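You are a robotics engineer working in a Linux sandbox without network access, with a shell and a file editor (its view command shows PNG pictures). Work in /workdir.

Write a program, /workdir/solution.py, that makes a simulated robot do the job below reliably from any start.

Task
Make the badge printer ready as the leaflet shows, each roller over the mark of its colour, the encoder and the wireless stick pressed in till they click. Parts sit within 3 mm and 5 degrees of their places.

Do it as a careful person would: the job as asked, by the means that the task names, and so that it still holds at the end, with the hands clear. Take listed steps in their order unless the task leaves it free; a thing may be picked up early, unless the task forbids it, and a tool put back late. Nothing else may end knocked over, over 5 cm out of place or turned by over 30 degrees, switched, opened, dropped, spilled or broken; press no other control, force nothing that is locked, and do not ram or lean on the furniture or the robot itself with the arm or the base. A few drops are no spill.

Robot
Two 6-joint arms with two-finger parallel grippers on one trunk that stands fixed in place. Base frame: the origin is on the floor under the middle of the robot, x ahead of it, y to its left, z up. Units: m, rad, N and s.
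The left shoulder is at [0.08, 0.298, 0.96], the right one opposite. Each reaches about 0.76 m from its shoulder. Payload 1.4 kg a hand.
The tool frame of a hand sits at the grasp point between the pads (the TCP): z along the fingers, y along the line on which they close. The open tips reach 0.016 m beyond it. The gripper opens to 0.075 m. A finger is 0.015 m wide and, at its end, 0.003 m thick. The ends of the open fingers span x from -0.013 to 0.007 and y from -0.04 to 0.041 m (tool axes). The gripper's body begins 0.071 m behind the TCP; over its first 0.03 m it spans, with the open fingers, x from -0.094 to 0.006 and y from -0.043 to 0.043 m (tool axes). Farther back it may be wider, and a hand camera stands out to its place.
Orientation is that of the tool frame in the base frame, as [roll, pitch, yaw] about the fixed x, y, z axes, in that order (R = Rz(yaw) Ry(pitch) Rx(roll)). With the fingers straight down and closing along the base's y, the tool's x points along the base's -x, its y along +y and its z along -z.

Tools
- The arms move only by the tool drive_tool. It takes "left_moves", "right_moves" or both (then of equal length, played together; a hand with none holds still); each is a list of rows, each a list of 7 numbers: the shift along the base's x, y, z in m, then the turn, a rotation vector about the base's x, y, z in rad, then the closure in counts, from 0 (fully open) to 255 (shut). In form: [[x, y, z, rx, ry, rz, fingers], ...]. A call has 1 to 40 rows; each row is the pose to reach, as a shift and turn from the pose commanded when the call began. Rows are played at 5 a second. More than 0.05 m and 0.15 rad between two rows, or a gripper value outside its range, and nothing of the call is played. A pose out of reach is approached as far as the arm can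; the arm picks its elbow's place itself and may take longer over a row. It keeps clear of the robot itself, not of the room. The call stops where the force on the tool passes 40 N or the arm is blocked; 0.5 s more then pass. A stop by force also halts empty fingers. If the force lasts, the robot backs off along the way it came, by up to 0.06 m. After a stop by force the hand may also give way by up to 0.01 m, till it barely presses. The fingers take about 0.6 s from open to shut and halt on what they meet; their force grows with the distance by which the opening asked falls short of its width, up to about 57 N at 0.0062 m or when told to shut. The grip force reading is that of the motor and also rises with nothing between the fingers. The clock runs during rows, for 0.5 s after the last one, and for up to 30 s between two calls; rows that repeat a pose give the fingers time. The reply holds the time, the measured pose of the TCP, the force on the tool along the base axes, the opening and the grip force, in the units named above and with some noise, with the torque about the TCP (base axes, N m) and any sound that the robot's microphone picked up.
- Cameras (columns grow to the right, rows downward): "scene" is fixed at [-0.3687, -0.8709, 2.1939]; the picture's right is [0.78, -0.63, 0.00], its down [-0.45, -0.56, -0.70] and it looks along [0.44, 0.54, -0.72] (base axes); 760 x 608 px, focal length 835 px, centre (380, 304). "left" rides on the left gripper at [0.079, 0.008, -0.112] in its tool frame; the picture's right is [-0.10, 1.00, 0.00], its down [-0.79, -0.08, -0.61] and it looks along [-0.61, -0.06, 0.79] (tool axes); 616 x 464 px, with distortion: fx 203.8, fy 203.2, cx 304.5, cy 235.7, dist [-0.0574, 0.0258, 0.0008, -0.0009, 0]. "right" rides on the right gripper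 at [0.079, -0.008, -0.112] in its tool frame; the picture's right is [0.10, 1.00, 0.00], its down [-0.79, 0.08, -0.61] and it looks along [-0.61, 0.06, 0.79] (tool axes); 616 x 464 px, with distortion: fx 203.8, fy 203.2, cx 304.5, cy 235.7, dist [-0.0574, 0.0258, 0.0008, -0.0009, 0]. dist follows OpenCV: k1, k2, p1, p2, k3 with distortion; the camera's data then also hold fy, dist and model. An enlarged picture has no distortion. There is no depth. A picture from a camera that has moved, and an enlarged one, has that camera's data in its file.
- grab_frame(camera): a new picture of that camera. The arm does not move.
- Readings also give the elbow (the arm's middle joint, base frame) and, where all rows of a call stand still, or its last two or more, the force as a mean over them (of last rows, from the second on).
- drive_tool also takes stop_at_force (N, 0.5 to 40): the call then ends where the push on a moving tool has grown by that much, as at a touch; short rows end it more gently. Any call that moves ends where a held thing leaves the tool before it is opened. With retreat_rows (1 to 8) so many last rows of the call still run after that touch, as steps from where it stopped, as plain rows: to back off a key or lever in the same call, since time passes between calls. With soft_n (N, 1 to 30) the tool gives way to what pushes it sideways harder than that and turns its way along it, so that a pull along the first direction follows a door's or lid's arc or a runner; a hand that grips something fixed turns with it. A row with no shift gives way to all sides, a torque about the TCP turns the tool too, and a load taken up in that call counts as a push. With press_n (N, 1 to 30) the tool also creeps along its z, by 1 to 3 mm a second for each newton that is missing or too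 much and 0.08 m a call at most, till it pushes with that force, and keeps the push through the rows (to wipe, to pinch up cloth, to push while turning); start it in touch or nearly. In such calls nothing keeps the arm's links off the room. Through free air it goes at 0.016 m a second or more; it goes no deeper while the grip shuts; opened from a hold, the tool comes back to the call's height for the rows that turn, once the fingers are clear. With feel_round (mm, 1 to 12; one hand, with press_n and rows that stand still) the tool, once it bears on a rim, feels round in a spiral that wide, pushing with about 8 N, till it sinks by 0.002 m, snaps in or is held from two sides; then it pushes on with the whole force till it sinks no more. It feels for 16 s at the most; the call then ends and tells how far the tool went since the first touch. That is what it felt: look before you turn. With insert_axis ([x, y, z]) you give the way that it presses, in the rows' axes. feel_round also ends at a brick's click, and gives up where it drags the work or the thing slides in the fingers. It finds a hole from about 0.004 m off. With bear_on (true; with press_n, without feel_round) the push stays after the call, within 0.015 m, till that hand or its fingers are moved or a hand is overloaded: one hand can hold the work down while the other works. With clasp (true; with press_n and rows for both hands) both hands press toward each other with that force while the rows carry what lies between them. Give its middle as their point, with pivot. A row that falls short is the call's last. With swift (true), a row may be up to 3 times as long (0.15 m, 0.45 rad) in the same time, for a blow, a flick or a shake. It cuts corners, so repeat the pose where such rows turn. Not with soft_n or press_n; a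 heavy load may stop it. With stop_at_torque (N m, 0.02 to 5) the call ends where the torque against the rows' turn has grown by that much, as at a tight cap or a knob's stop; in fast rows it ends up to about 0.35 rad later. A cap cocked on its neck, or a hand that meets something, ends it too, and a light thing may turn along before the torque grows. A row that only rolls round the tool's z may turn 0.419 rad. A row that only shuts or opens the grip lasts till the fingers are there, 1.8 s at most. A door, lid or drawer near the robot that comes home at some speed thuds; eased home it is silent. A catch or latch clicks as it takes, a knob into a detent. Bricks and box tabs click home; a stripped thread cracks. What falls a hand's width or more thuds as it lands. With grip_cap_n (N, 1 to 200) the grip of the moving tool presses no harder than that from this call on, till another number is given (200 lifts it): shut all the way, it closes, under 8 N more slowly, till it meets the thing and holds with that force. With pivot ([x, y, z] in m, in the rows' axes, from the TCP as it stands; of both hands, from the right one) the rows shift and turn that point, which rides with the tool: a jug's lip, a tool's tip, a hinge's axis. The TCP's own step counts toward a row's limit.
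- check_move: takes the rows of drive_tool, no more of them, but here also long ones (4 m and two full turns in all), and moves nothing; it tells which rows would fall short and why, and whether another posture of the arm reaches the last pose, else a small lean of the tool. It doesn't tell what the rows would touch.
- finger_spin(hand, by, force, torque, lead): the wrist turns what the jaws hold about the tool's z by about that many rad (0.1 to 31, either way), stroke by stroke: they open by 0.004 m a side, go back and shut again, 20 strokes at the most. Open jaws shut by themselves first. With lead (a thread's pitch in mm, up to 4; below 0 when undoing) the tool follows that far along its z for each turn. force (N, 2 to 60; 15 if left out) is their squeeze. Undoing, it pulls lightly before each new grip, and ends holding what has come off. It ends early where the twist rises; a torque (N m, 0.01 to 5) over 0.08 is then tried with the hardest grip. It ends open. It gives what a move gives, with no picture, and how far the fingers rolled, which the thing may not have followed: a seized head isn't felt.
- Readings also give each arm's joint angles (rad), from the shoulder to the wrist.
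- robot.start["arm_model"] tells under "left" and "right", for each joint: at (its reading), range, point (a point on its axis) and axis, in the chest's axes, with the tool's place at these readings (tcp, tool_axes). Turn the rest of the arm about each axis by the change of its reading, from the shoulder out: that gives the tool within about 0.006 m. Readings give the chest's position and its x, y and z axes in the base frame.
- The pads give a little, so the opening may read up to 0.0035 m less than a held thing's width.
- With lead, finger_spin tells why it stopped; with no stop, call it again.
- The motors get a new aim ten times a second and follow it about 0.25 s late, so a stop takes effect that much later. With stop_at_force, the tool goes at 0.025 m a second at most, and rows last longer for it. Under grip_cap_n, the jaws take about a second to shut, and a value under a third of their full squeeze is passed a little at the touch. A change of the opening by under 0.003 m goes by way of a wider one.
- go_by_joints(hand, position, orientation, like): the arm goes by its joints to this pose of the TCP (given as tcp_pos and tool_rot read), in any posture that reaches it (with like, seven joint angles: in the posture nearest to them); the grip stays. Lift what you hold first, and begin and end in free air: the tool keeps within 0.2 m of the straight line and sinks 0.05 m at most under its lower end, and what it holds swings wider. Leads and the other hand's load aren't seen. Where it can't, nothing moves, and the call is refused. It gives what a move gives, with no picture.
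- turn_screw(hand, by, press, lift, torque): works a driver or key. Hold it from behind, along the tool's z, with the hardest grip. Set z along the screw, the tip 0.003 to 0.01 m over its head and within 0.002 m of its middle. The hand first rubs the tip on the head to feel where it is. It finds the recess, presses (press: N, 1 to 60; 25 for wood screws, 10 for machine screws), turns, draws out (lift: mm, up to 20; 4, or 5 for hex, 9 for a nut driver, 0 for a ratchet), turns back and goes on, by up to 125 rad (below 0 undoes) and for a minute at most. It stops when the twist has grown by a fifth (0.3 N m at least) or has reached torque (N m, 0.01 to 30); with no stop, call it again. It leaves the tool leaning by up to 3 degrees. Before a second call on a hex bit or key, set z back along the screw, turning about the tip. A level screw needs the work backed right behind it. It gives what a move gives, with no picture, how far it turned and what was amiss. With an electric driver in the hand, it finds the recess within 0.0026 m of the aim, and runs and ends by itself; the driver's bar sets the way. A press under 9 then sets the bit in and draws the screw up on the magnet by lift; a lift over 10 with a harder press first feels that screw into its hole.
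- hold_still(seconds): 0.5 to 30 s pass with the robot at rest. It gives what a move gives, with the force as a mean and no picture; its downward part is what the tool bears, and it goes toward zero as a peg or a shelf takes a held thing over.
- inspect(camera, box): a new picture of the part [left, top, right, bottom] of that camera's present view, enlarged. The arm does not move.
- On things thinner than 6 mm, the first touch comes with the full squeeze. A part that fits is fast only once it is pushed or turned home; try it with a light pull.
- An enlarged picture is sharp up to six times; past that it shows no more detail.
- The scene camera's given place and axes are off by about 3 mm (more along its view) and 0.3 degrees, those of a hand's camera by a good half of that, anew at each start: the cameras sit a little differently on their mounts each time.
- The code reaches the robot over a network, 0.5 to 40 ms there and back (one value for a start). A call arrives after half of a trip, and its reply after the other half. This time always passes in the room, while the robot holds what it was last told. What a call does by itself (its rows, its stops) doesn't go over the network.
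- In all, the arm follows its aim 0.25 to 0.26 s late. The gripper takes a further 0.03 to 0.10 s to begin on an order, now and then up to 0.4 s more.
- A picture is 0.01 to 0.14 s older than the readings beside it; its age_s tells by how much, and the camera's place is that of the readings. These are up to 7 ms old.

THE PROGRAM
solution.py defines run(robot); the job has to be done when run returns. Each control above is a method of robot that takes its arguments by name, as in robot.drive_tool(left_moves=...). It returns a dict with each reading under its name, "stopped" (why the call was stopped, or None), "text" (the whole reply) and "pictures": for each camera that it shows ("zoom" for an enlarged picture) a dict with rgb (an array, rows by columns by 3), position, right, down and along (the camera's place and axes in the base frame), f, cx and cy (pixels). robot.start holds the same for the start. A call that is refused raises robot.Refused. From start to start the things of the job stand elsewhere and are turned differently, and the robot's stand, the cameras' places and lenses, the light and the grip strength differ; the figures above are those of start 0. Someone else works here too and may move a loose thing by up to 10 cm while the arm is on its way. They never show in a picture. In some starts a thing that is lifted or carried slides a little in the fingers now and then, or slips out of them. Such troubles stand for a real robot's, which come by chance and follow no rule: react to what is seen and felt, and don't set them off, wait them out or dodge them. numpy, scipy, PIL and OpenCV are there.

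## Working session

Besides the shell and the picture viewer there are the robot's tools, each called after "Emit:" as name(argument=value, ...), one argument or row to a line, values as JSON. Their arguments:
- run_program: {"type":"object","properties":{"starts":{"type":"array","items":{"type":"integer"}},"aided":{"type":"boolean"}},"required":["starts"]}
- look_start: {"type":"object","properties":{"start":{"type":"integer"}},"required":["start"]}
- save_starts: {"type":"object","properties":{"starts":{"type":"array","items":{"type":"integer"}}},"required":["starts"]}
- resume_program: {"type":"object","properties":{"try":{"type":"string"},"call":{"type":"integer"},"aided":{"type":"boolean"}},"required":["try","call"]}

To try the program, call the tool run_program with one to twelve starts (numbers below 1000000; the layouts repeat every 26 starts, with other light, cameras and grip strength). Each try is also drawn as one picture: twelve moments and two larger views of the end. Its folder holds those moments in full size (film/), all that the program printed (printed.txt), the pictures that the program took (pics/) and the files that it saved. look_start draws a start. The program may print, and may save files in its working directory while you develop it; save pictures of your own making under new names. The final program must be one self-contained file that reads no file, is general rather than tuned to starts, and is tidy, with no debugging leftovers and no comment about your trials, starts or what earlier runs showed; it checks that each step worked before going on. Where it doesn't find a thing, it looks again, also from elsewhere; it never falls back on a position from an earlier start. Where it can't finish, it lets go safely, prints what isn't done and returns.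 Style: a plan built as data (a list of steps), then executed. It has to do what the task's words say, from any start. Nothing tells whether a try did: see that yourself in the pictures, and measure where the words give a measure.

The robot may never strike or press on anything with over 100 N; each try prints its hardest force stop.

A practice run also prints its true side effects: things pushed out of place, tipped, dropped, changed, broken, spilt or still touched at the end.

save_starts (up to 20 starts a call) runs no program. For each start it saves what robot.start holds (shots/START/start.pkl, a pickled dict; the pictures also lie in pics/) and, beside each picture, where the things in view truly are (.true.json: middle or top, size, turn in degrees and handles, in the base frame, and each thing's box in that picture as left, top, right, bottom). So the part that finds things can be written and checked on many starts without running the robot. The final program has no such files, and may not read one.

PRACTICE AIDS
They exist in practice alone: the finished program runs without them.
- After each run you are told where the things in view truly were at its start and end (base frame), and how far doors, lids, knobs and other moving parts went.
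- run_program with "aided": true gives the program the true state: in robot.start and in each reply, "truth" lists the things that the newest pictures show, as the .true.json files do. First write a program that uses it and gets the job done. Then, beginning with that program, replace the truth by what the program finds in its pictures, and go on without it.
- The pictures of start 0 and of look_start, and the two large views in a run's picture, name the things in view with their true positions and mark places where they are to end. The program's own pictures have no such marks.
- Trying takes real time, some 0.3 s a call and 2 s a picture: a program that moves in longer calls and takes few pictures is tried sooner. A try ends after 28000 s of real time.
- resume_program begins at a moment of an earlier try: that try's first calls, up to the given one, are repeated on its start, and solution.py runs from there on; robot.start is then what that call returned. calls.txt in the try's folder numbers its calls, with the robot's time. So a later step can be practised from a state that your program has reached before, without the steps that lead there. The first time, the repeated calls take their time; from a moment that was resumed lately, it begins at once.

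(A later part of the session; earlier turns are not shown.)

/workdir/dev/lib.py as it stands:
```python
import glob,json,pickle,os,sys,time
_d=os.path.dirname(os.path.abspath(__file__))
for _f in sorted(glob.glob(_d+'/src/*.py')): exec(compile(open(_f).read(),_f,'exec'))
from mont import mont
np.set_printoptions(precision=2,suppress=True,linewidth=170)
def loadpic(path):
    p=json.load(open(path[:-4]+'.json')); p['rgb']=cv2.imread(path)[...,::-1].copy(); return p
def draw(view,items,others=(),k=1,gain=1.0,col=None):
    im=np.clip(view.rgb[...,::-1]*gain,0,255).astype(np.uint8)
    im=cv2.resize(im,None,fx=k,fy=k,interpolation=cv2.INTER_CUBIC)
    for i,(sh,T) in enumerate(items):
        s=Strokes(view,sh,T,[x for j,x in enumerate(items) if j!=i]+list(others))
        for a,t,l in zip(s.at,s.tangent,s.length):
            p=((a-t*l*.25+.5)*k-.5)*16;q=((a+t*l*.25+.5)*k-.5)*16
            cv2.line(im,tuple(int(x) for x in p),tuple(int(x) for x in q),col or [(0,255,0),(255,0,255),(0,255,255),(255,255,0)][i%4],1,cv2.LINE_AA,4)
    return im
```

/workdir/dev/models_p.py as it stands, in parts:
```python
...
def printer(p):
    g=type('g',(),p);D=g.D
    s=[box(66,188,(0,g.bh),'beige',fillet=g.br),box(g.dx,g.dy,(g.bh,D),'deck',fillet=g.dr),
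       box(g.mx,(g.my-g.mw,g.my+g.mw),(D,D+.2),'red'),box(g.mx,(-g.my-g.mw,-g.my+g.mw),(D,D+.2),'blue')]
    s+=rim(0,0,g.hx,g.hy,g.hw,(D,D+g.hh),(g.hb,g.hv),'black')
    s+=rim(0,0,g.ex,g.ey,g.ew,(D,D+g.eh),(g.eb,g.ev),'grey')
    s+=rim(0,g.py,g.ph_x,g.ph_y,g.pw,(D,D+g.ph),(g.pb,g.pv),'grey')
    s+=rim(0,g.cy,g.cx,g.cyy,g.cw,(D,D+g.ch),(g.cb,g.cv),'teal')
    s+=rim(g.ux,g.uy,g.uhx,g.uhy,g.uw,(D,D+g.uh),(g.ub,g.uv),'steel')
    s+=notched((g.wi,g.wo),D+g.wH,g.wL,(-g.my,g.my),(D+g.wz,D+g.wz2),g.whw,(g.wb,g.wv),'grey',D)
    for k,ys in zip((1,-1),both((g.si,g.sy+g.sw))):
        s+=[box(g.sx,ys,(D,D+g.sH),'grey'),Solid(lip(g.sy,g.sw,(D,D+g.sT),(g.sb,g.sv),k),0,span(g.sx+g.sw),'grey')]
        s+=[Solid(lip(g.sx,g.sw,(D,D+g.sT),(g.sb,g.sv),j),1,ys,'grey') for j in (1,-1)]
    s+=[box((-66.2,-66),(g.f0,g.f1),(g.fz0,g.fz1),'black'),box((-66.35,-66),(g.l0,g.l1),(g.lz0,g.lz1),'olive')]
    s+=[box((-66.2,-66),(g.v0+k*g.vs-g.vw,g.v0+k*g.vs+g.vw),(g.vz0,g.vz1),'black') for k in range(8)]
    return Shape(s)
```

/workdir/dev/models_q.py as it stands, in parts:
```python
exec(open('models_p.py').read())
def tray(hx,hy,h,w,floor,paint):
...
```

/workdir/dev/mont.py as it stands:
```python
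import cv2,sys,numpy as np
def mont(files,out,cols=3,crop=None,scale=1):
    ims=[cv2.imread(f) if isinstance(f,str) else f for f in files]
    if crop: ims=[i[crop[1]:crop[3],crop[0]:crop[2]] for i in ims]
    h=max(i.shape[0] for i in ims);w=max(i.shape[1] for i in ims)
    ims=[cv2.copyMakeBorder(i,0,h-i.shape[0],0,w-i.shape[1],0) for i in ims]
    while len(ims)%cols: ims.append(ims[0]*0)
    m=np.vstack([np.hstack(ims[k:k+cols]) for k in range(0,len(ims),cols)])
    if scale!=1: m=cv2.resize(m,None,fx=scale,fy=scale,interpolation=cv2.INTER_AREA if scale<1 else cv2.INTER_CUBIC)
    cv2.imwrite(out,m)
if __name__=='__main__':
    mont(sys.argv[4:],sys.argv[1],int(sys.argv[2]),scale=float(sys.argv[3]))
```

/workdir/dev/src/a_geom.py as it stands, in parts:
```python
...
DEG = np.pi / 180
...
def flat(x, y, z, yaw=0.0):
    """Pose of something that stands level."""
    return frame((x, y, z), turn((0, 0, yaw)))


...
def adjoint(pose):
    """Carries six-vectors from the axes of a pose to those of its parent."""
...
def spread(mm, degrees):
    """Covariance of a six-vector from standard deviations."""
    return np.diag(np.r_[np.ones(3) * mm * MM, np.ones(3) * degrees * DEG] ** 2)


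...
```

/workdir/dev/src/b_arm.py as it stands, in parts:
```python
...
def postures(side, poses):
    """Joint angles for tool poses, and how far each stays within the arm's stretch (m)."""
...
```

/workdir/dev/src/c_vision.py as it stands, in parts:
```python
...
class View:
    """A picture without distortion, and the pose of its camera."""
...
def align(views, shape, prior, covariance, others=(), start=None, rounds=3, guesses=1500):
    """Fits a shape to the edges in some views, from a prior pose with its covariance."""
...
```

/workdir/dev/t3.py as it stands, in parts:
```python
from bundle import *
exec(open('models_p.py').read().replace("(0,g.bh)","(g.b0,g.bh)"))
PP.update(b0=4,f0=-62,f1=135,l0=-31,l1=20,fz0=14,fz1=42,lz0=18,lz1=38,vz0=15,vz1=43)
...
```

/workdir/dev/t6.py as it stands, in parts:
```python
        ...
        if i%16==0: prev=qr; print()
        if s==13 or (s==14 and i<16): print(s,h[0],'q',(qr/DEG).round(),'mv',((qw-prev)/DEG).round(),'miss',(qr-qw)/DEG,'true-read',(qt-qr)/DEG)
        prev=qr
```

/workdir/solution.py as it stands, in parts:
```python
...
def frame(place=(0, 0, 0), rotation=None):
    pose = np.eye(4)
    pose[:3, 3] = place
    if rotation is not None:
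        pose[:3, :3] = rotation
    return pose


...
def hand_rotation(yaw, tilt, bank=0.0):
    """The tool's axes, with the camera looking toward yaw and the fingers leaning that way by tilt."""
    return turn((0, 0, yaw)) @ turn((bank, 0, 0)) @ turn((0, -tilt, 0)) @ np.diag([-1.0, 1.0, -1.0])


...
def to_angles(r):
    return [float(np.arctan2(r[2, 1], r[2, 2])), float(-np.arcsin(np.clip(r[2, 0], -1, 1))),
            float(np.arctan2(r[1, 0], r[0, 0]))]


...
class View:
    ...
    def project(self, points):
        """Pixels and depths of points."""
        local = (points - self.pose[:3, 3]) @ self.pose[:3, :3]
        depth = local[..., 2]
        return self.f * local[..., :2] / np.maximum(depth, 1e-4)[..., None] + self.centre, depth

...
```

```bash
cd /workdir/dev; cat > t9.py <<'E'
from lib import *
exec(open('models_p.py').read().replace("(0,g.bh)","(g.b0,g.bh)"))
p,_=pickle.load(open('t3.pkl','rb')); sh=printer(p)
for s in (13,):
    d=pickle.load(open(f'../runs/008_start{s}/data.pkl','rb')); P=flat(*d['P']); q0=None; last=None
    for e in d['log']:
        tcp=e['tcp'];qr=postures(1,tcp)[0];qa=postures(1,e['aim'])[0]
        if q0 is None: q0=qa
        if 'pic' in e:
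            A=adjoint(inv(P)@tcp)
            f=align([View(e['pic'])],sh,P if last is None else last,A@(spread(6,3) if last is None else spread(2,.5))@A.T,rounds=5 if last is None else 3,guesses=4000)
            true=P@inv(f.pose)@tcp; qt=postures(1,true)[0]
            if last is None: o0=qt-qr; t0=true; tr=tcp
            last=f.pose
            if e['tag']=='step': print('aim %.1f'%((qa-q0)[0]/DEG),'read',(qr-q0)/DEG*[1,-1,-1,1,1,1],'true-read',(qt-qr-o0)/DEG, 'mm',(true[:3,3]-tcp[:3,3]-t0[:3,3]+tr[:3,3])*1000)
            else: print('comp: wanted',(postures(1,e['want'])[0]-prev)/DEG,'got',(qr-prev)/DEG,'err mm',(tcp[:3,3]-e['want'][:3,3])*1000,'true-read mm',(true[:3,3]-tcp[:3,3]-t0[:3,3]+tr[:3,3])*1000)
        else: print(e['tag'],'aim',e['aim'][:3,3]*1000,'read',tcp[:3,3]*1000,'miss',(qr-qa)/DEG,e['read'].get('left_mean force'),e['read']['left_ft_torque'],e['read']['time'])
        prev=qr
E
python t9.py
```

```text
go aim [530. 200. 880.] read [503.8 204.3 867.6] miss [ 0.21 -0.23  1.61  4.51  0.7  -1.97] None [-0.09, 0.01, 0.03] 1.1
aim 0.0 read [ 0.21  0.22 -0.87  0.9   0.37 -0.77] true-read [0. 0. 0. 0. 0. 0.] mm [0. 0. 0.]
aim 0.4 read [ 0.32  0.22 -0.61  1.03  0.4  -0.66] true-read [-0.08  0.04 -0.   -0.02 -0.02 -0.  ] mm [-0.12 -0.62 -0.3 ]
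aim 0.8 read [ 0.57  0.32 -0.67  0.87  0.55  0.03] true-read [-0.29  0.09 -0.09  0.06 -0.07  0.02] mm [-0.35 -2.22 -0.27]
aim 1.2 read [0.69 0.36 0.32 0.83 0.55 0.3 ] true-read [-0.35  0.1  -0.09  0.05 -0.17 -0.04] mm [-0.39 -2.57 -0.48]
aim 1.6 read [1.3  0.36 0.53 1.05 1.12 0.68] true-read [-0.37  0.17 -0.09  0.02 -0.24 -0.11] mm [-0.3  -2.64 -0.97]
aim 2.0 read [1.57 0.35 1.14 1.44 1.36 1.29] true-read [-0.34  0.19 -0.1   0.03 -0.19 -0.02] mm [-0.35 -2.48 -1.19]
aim 2.4 read [2.04 0.41 1.2  1.49 1.79 1.55] true-read [-0.33  0.2  -0.07  0.01 -0.16 -0.01] mm [-0.39 -2.54 -1.42]
aim 2.8 read [2.35 0.84 1.62 2.01 2.07 2.16] true-read [-0.29  0.2  -0.08 -0.   -0.17  0.04] mm [-0.24 -2.21 -1.45]
aim 2.4 read [2.3  0.85 1.81 2.06 2.28 2.08] true-read [-0.3   0.2  -0.06  0.   -0.13  0.03] mm [-0.35 -2.36 -1.56]
aim 2.0 read [2.06 0.85 1.79 2.06 2.19 2.02] true-read [-0.04  0.19 -0.16  0.09  0.    0.1 ] mm [ 0.14 -0.56 -1.03]
aim 1.6 read [1.98 0.76 1.86 2.03 2.21 2.05] true-read [ 0.05  0.15 -0.13  0.1   0.02  0.13] mm [ 0.11  0.13 -0.91]
aim 1.2 read [1.53 0.79 1.63 1.77 1.82 1.82] true-read [ 0.06  0.11 -0.14  0.1   0.05  0.18] mm [ 0.2   0.2  -0.54]
aim 0.8 read [1.21 0.73 1.63 1.75 1.61 1.73] true-read [ 0.06  0.07 -0.14  0.11  0.04  0.19] mm [ 0.27  0.26 -0.19]
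aim 0.4 read [0.82 0.77 0.62 0.99 1.04 1.28] true-read [ 0.06  0.11 -0.24  0.18  0.06  0.19] mm [0.42 0.2  0.  ]
aim 0.0 read [0.39 0.69 0.68 1.03 0.71 0.9 ] true-read [ 0.07  0.07 -0.24  0.19  0.02  0.18] mm [0.5  0.36 0.42]
aim -0.4 read [0.16 0.66 0.36 0.47 0.61 0.72] true-read [ 0.06  0.1  -0.26  0.16 -0.    0.16] mm [0.65 0.31 0.27]
aim -0.8 read [-0.3   0.62 -0.19 -0.17 -0.02  0.08] true-read [ 0.04 -0.03 -0.12  0.13 -0.    0.15] mm [0.25 0.29 0.66]
aim -1.2 read [-0.8   0.27 -0.42 -0.4  -0.36 -0.14] true-read [ 0.06 -0.05 -0.1   0.06 -0.    0.18] mm [0.44 0.41 0.79]
aim -1.1 read [-0.79  0.14 -0.53 -0.4  -0.34 -0.41] true-read [ 0.05 -0.06 -0.09  0.08 -0.01  0.18] mm [0.35 0.44 0.81]
aim -1.0 read [-0.77  0.15 -0.56 -0.42 -0.32 -0.38] true-read [ 0.03 -0.02 -0.14  0.1  -0.03  0.17] mm [0.39 0.24 0.71]
aim -0.9 read [-0.77  0.17 -0.59 -0.44 -0.33 -0.39] true-read [ 0.01 -0.01 -0.16  0.13 -0.04  0.15] mm [0.35 0.12 0.72]
aim -0.5 read [-0.61  0.13 -0.49 -0.36 -0.36 -0.45] true-read [-0.17 -0.   -0.12  0.08 -0.03  0.09] mm [ 0.01 -1.39  0.5 ]
aim -0.1 read [-0.45  0.16 -0.44 -0.3  -0.28 -0.31] true-read [-0.32  0.02 -0.08  0.04 -0.08  0.04] mm [-0.35 -2.51  0.14]
aim 0.3 read [-0.13  0.15 -0.43 -0.3  -0.27 -0.29] true-read [-0.34  0.02  0.04 -0.09 -0.13  0.01] mm [-0.41 -2.54 -0.27]
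aim 0.7 read [ 0.26  0.21 -0.37 -0.08  0.05 -0.11] true-read [-0.36  0.07 -0.01 -0.05 -0.2  -0.04] mm [-0.37 -2.57 -0.47]
aim 1.1 read [ 0.6   0.27 -0.41 -0.1   0.27  0.09] true-read [-0.35  0.08  0.04 -0.06 -0.2  -0.03] mm [-0.56 -2.39 -0.86]
aim 1.5 read [1.16 0.25 0.18 0.44 1.05 0.73] true-read [-0.34  0.18 -0.13  0.03 -0.22 -0.03] mm [-0.15 -2.45 -0.9 ]
aim 1.6 read [1.22 0.26 0.23 0.6  1.16 0.87] true-read [-0.35  0.16 -0.08  0.02 -0.2  -0.02] mm [-0.33 -2.47 -0.94]
aim 1.7 read [1.2  0.28 0.62 0.78 1.1  0.88] true-read [-0.34  0.18 -0.08  0.   -0.2  -0.03] mm [-0.3  -2.46 -1.16]
aim 1.8 read [1.33 0.34 0.62 0.94 1.19 0.97] true-read [-0.36  0.18 -0.09  0.01 -0.19 -0.02] mm [-0.31 -2.63 -1.08]
aim 1.9 read [1.4  0.38 0.81 1.05 1.26 1.15] true-read [-0.36  0.2  -0.17  0.09 -0.18 -0.04] mm [-0.25 -2.72 -0.97]
aim 2.0 read [1.43 0.36 0.89 1.11 1.27 1.18] true-read [-0.37  0.23 -0.21  0.11 -0.2  -0.05] mm [-0.2  -2.78 -1.02]
aim 2.1 read [1.57 0.35 1.21 1.42 1.28 1.19] true-read [-0.37  0.21 -0.11  0.04 -0.19 -0.04] mm [-0.36 -2.77 -1.29]
comp: wanted [-0.03 -0.01 -0.29  0.3  -0.01 -0.02] got [-0.15  0.09 -0.04  0.2  -0.15 -0.16] err mm [-1.15 -0.54 -2.08] true-read mm [-0.08 -1.77 -0.26]
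comp: wanted [-0.13  0.05 -0.25  0.21 -0.06 -0.12] got [-0.22  0.08 -0.1   0.27 -0.41 -0.31] err mm [-1.01  0.37 -1.12] true-read mm [ 0.37 -0.05  0.79]
comp: wanted [ 0.31  0.55 -0.53 -0.05  0.15  0.27] got [ 0.34  0.54 -0.47  0.07  0.49  0.48] err mm [-0.91 -0.39 -0.49] true-read mm [-0.09 -2.45  0.47]
comp: wanted [-0.23 -0.48  0.74 -0.24 -0.11 -0.2 ] got [-0.35 -0.21  1.01 -0.33 -0.38 -0.35] err mm [-1.47 -0.05 -3.58] true-read mm [ 0.05 -0.03 -0.79]
comp: wanted [-0.19 -0.79  1.83 -1.02 -0.09 -0.16] got [-0.06 -0.17  1.92 -1.01 -0.21 -0.38] err mm [-1.15  1.54 -5.41] true-read mm [-0.06  0.22 -0.69]
comp: wanted [-0.18 -0.21  0.48 -0.25 -0.08 -0.16] got [-0.11 -0.05  0.47 -0.23 -0.33 -0.47] err mm [-0.04  1.09 -1.17] true-read mm [ 0.12  0.19 -0.52]
comp: wanted [ 0.29  0.09 -0.08 -0.04  0.14  0.26] got [ 0.39  0.2   0.12 -0.14  0.58  0.43] err mm [-0.92 -0.19 -1.84] true-read mm [-0.17 -2.13  0.72]
comp: wanted [-0.1   0.58 -1.08  0.52 -0.04 -0.09] got [-0.3   0.49 -0.76  0.19 -0.16 -0.26] err mm [-0.53 -1.37 -0.6 ] true-read mm [ 0.52 -0.52  0.68]
comp: wanted [ 0.07  0.47 -0.39 -0.08  0.03  0.07] got [ 0.2   0.54 -0.41  0.03  0.07  0.06] err mm [-0.31  1.01 -0.61] true-read mm [-0.13 -2.12  0.69]
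comp: wanted [-0.17 -0.37  0.48 -0.1  -0.08 -0.15] got [-0.26 -0.17  0.83 -0.33 -0.19 -0.17] err mm [-1.36 -0.18 -3.14] true-read mm [-0.01  0.12 -0.5 ]
comp: wanted [-0.11 -0.37  0.67 -0.29 -0.05 -0.1 ] got [-0.04  0.    0.54 -0.14 -0.22 -0.38] err mm [-0.28  0.92 -2.38] true-read mm [ 0.22  0.34 -0.34]
comp: wanted [ 0.09  0.15 -0.41  0.25  0.04  0.08] got [ 0.13  0.23 -0.26  0.25  0.1   0.09] err mm [-0.88  0.37 -1.41] true-read mm [ 0.26 -1.13  0.88]
comp: wanted [-0.07 -0.37  0.22  0.16 -0.03 -0.06] got [-0.09 -0.17  0.12  0.34  0.01 -0.01] err mm [-0.59 -0.14 -1.27] true-read mm [ 0.33  0.05 -0.07]
comp: wanted [-0.24  0.51 -1.55  1.06 -0.11 -0.22] got [-0.21  0.58 -1.41  1.1  -0.47 -0.37] err mm [-0.79  1.42 -1.33] true-read mm [0.6  0.2  1.12]
go aim [340. 480. 950.] read [349.  491.4 953.7] miss [ 0.21  0.4  -1.24 -2.17 -1.99 -3.07] None [0.07, -0.02, 0.0] 58.3
down aim [340. 480. 775.] read [336.7 481.7 782.5] miss [ 0.34 -1.   -0.58  2.1  -0.54 -0.61] None [0.01, 0.03, -0.04] 60.5
press aim [340. 480. 770.] read [342.1 485.1 779. ] miss [ 0.37 -1.18 -0.76  1.09 -0.48 -0.48] [0.07, 0.38, 1.18] [-0.03, 0.01, -0.01] 61.6
press aim [340. 480. 762.] read [341.7 484.6 769.8] miss [ 0.3  -1.07 -0.59  0.9  -0.55 -0.54] [-0.12, 0.38, 1.11] [-0.02, 0.04, 0.0] 62.8
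press aim [340. 480. 754.] read [342.  484.9 762.5] miss [ 0.35 -1.22 -0.57  0.93 -0.49 -0.5 ] [0.15, 0.33, 1.22] [0.0, 0.02, 0.01] 63.9
press aim [340. 480. 746.] read [342.  485.  756.9] miss [ 0.33 -1.58 -0.72  1.54 -0.55 -0.51] [-0.17, 0.57, 4.69] [-0.06, 0.04, 0.03] 65.1
press aim [340. 480. 738.] read [342.  485.1 756.1] miss [ 0.35 -2.8  -0.9   2.94 -0.55 -0.49] [-1.29, -0.43, 10.23] [-0.03, 0.07, 0.02] 66.2
press aim [340. 480. 730.] read [342.  485.2 755.6] miss [ 0.36 -4.1  -1.03  4.38 -0.54 -0.48] [-2.43, -1.53, 16.95] [-0.06, 0.08, 0.07] 67.4
press aim [340. 480. 722.] read [342.1 485.2 755. ] miss [ 0.16 -5.42 -1.07  5.71 -0.93 -0.51] [-2.91, -2.58, 23.55] [-0.06, 0.17, 0.01] 68.5
press aim [340. 480. 714.] read [342.1 485.3 753.9] miss [ 0.09 -6.36 -1.66  7.73 -1.11 -0.53] [-4.55, -3.64, 31.0] [-0.05, 0.2, 0.01] 69.7
press aim [340. 480. 706.] read [340.4 484.3 750.9] miss [ 0.05 -7.24 -1.7   9.26 -1.21 -0.52] [-5.59, -4.2, 33.87] [-0.09, 0.24, 0.02] 70.8
press aim [340. 480. 698.] read [341.9 487.1 756.6] miss [-0.02 -9.49 -2.08 11.48 -1.91 -0.61] [-6.01, -4.68, 38.33] [-0.01, 0.05, 0.03] 72.0
press aim [340. 480. 690.] read [341.8 487.2 756.2] miss [  0.03 -10.93  -1.94  12.81  -1.87  -0.67] [-0.92, -0.86, 6.52] [-0.06, 0.07, -0.03] 73.1
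press aim [340. 480. 700.] read [341.8 487.2 756.9] miss [ 0.01 -9.16 -2.12 11.18 -1.92 -0.7 ] [-0.54, -0.58, 5.35] [0.0, 0.0, 0.02] 74.3
press aim [340. 480. 712.] read [339.6 486.  757.7] miss [ 0.04 -7.03 -2.28  9.84 -1.88 -0.62] [0.91, 0.45, -0.16] [0.04, -0.07, 0.01] 75.4
press aim [340. 480. 724.] read [335.  482.9 766.3] miss [-0.02 -6.36 -2.29 10.22 -1.91 -0.65] [0.5, 0.33, -1.76] [0.03, -0.05, -0.01] 76.6
press aim [340. 480. 736.] read [333.1 482.  776.5] miss [ 0.02 -5.8  -2.6  10.43 -1.93 -0.7 ] [-0.14, -0.01, -1.52] [0.01, -0.04, -0.02] 77.7
press aim [340. 480. 748.] read [333.3 481.9 788.9] miss [ 0.01 -5.61 -2.96 10.51 -1.86 -0.6 ] [-0.35, -0.13, -1.88] [0.04, -0.03, 0.05] 78.9
press aim [340. 480. 760.] read [334.1 482.4 801.2] miss [ 0.02 -5.16 -3.67 10.76 -1.87 -0.71] [-0.09, -0.4, -1.7] [0.03, -0.03, -0.04] 80.0
press aim [340. 480. 772.] read [333.2 481.7 812.3] miss [ 0.   -4.75 -3.93 10.83 -1.86 -0.71] [-0.22, -0.28, -1.21] [0.03, -0.04, 0.0] 81.2
press aim [340. 480. 784.] read [334.3 482.4 825.1] miss [-0.01 -4.39 -4.6  10.96 -1.9  -0.74] [0.06, -0.22, -1.75] [0.02, -0.01, -0.02] 82.3
stop aim [340. 480. 700.] read [344.1 488.7 760.8] miss [ 0.06 -9.45 -2.86 12.07 -1.81 -0.55] None [0.03, 0.05, -0.03] 86.3
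after aim [340. 480. 700.] read [345.3 489.  760.5] miss [-0.04 -9.42 -2.8  11.67 -1.9  -0.67] [0.34, 0.07, 0.91] [-0.03, 0.04, 0.0] 87.5
after aim [340. 480. 700.] read [344.8 488.5 761.1] miss [-0.05 -9.52 -2.82 11.95 -1.87 -0.66] [0.6, 0.42, -0.14] [0.03, 0.02, -0.02] 88.6
after aim [340. 480. 700.] read [338.1 484.6 763. ] miss [-0.01 -9.85 -2.8  14.01 -1.83 -0.55] [0.98, 0.56, -1.55] [0.01, -0.03, 0.0] 89.8
after aim [340. 480. 700.] read [336.1 483.2 772.9] miss [ -0.07 -11.59  -2.84  16.01  -1.92  -0.71] [0.49, 0.51, -1.54] [0.05, -0.03, 0.03] 90.9
after aim [340. 480. 700.] read [333.1 481.2 780.9] miss [ -0.06 -12.96  -2.93  18.04  -1.86  -0.67] [-0.12, -0.11, -1.57] [0.02, -0.07, -0.03] 92.1
```

```bash
cd /workdir/dev; cat > t4.py <<'E'
from lib import *
L=pickle.load(open(f'../runs/007_start9/data.pkl','rb'))
def g(p): 
    v=View(p); return (255*(v.rgb[...,::-1]/255.)**0.5).astype(np.uint8).copy()
mont([g(e[k]) for e,k in ((L[1],'a'),(L[1],'b'),(L[3],'a'),(L[3],'b'),(L[0],'h'),(L[1],'h'))],'m1.png',2,scale=0.85)
for e in L: print(e['gap'],e['a']['f']/norm(e['tcp'][:3,3]-e['a']['position'])/1000,e['b']['f']/norm(e['tcp'][:3,3]-e['a']['position'])/1000)
E
python t4.py
```

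```text
Traceback (most recent call last):
  File "/workdir/dev/t4.py", line 5, in <module>
    mont([g(e[k]) for e,k in ((L[1],'a'),(L[1],'b'),(L[3],'a'),(L[3],'b'),(L[0],'h'),(L[1],'h'))],'m1.png',2,scale=0.85)
                                                     ~^^^
IndexError: list index out of range
```

View /workdir/dev/m1.png

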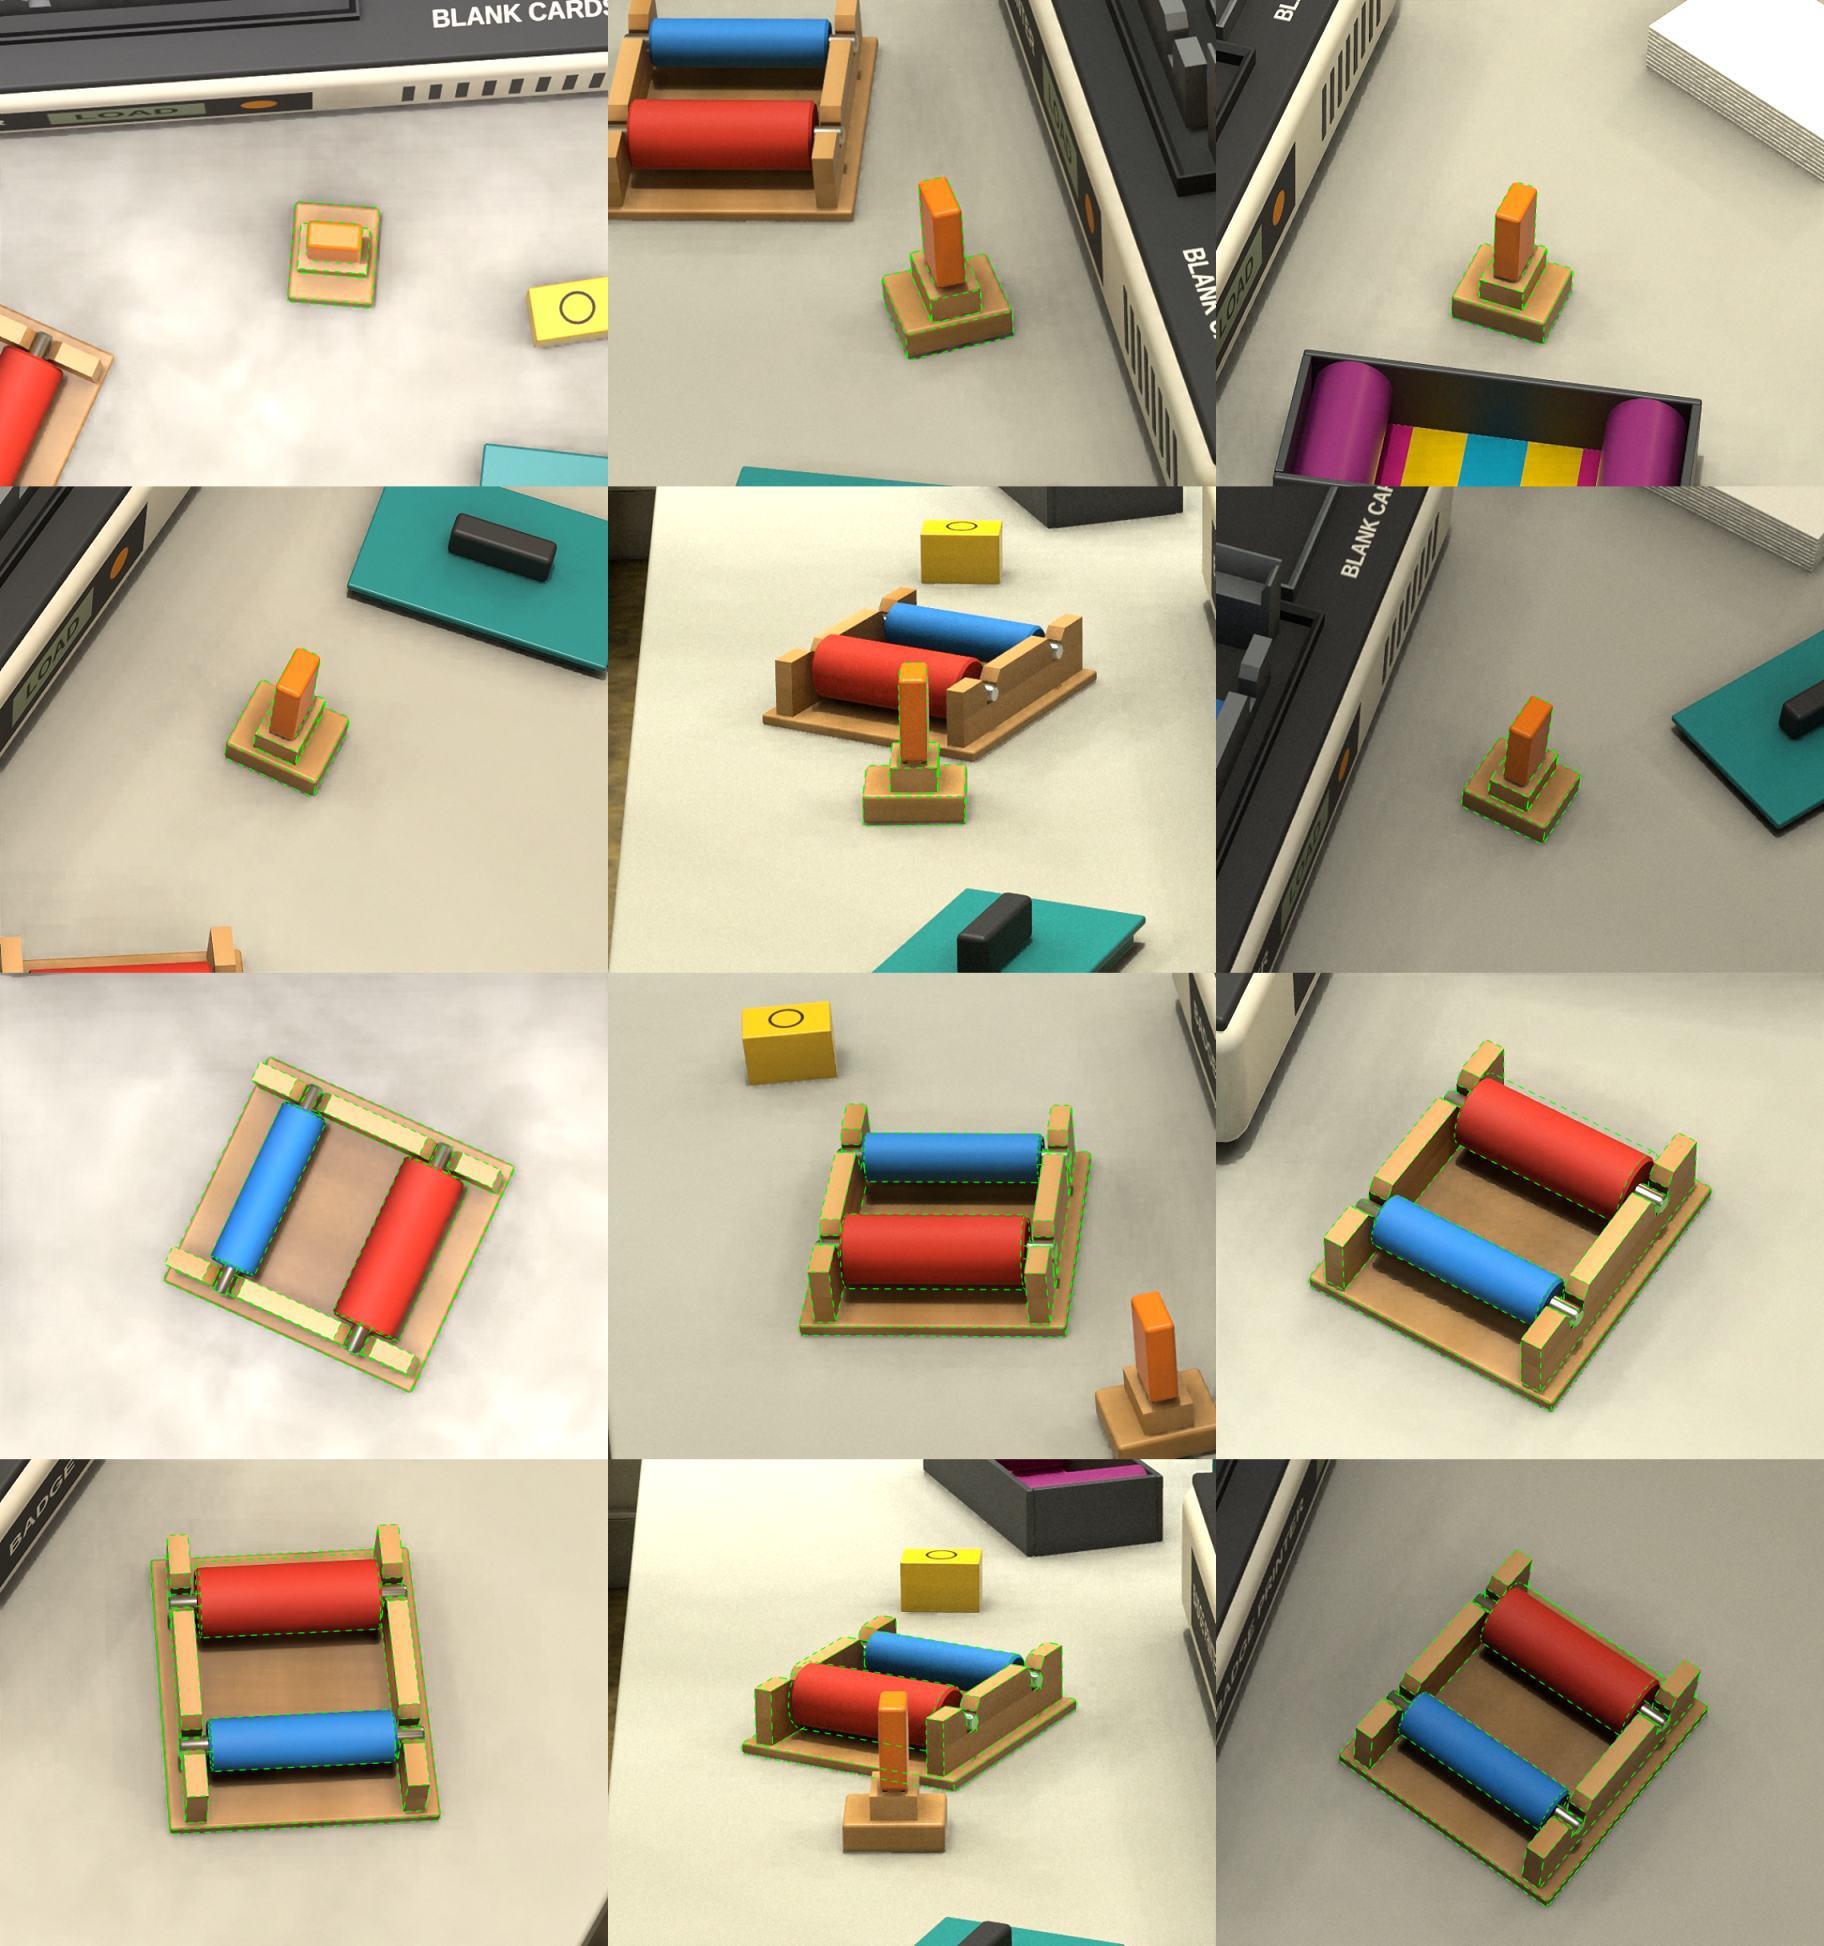

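```bash
cd /workdir/dev; cat > t4.py <<'E'
from lib import *
L=pickle.load(open(f'../runs/007_start9/data.pkl','rb'))
def g(p): 
    v=View(p); return (255*(v.rgb[...,::-1]/255.)**0.5).astype(np.uint8).copy()
mont([g(L[1]['a']),g(L[1]['b']),g(L[0]['h']),cv2.imread('../start0/pics/000_left.png')],'m1.png',2,scale=0.7)
print(len(L))
E
python t4.py
```

```text
2
```

View /workdir/dev/m1.png

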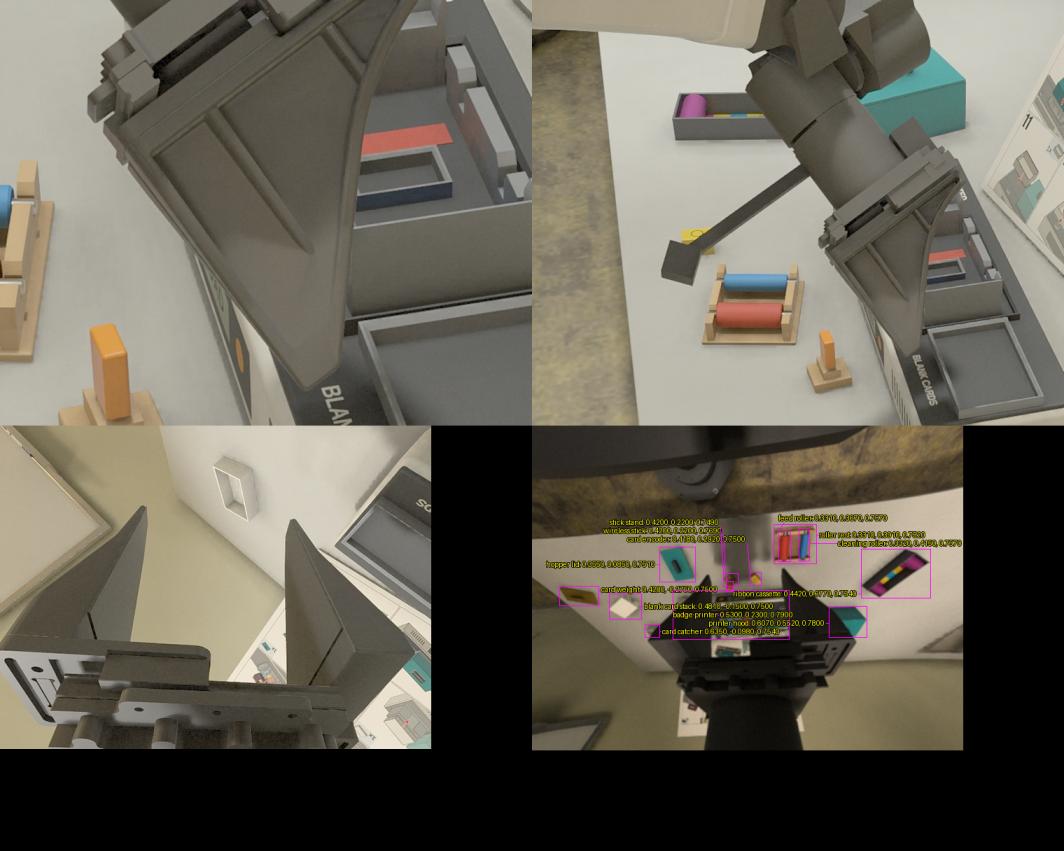

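```bash
cd /workdir/dev; cat > exp4.py <<'E'

import pickle
def run(robot):
    T={t['name']:t for t in robot.start['truth']}
    log=[]
    def go(h,pose):
        robot.go_by_joints(hand=h,position=pose[:3,3].tolist(),orientation=to_angles(pose))
        return robot.hold_still(seconds=1.0)
    def snap(h,r,boxes,tag):
        rs=[robot.inspect(camera=h,box=b) for b in boxes]
        for x in rs: T.update({t['name']:t for t in x['truth']})
        log.append(dict(tag=tag,hand=h,read={k:v for k,v in r.items() if k not in('pictures','truth')},pics=[x['pictures']['zoom'] for x in rs]))
    sc=View(robot.start['pictures']['scene'])
    (u,v),z=sc.project(np.array([0.55,0.1,0.78])); hh=min(max(0.33*sc.f/z,48),300); w=hh*1.25
    u=np.clip(u,w,760-w); v=np.clip(v,hh,608-hh)
    snap('scene',{},[[int(u-w),int(v-hh),int(u+w),int(v+hh)]],'scene')
    for h,y,yaw,tilt,x in (('left',0.42,0,15,0.35),('right',-0.12,0,15,0.35),('left',0.42,0,38,0.45),('right',-0.12,0,38,0.45)):
        r=go(h,frame((x,y,1.08),hand_rotation(yaw*DEG,tilt*DEG)))
        snap(h,r,[[50,20,340,238],[276,20,566,238],[108,20,508,320]],'survey')
    if abs(T['badge printer']['centre'][0]-0.63)<0.01 and abs(T['badge printer']['centre'][1]-0.13)<0.01:
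        go('left',frame((0.42,0.25,0.93),hand_rotation(0,0)))
        go('right',frame((0.36,0.07,1.10),hand_rotation(75*DEG,50*DEG)))
        for yaw in (-105,-80,-55,-30,-10,20,45,75,100):
            for g in (0,255):
                try: r=go('left',frame((0.42,0.25,0.93),hand_rotation(yaw*DEG,0)))
                except robot.Refused as e: print(e); continue
                r=robot.drive_tool(left_moves=[[0,0,0,0,0,0,g]]*3)
                snap('right',r,[[220,40,400,175]]+([[150,20,470,260]] if g else []),'grip')
                if yaw==20: snap('left',r,[[150,150,450,375]],'own')
    pickle.dump(dict(T=T,log=log),open('data.pkl','wb'))
E
cat src/*.py exp4.py > ../solution.py; python - <<'E'
from lib import *
for s,p in ((1,frame((0.35,0.42,1.08),hand_rotation(0,15*DEG))),(-1,frame((0.35,-.12,1.08),hand_rotation(0,15*DEG))),(-1,frame((0.36,0.07,1.10),hand_rotation(75*DEG,50*DEG)))):
    q,m=postures(s,p);print(q/DEG,m)
E
```

```text
[ 22.52   9.96  55.72 100.42   5.69  21.82] 0.05980883293626982
[ 31.88  17.28  46.31 103.59   7.86  30.99] 0.04157074613989975
[ 44.99  16.54  55.2   62.37 -22.53 -20.37] 0.058717764415242846
```

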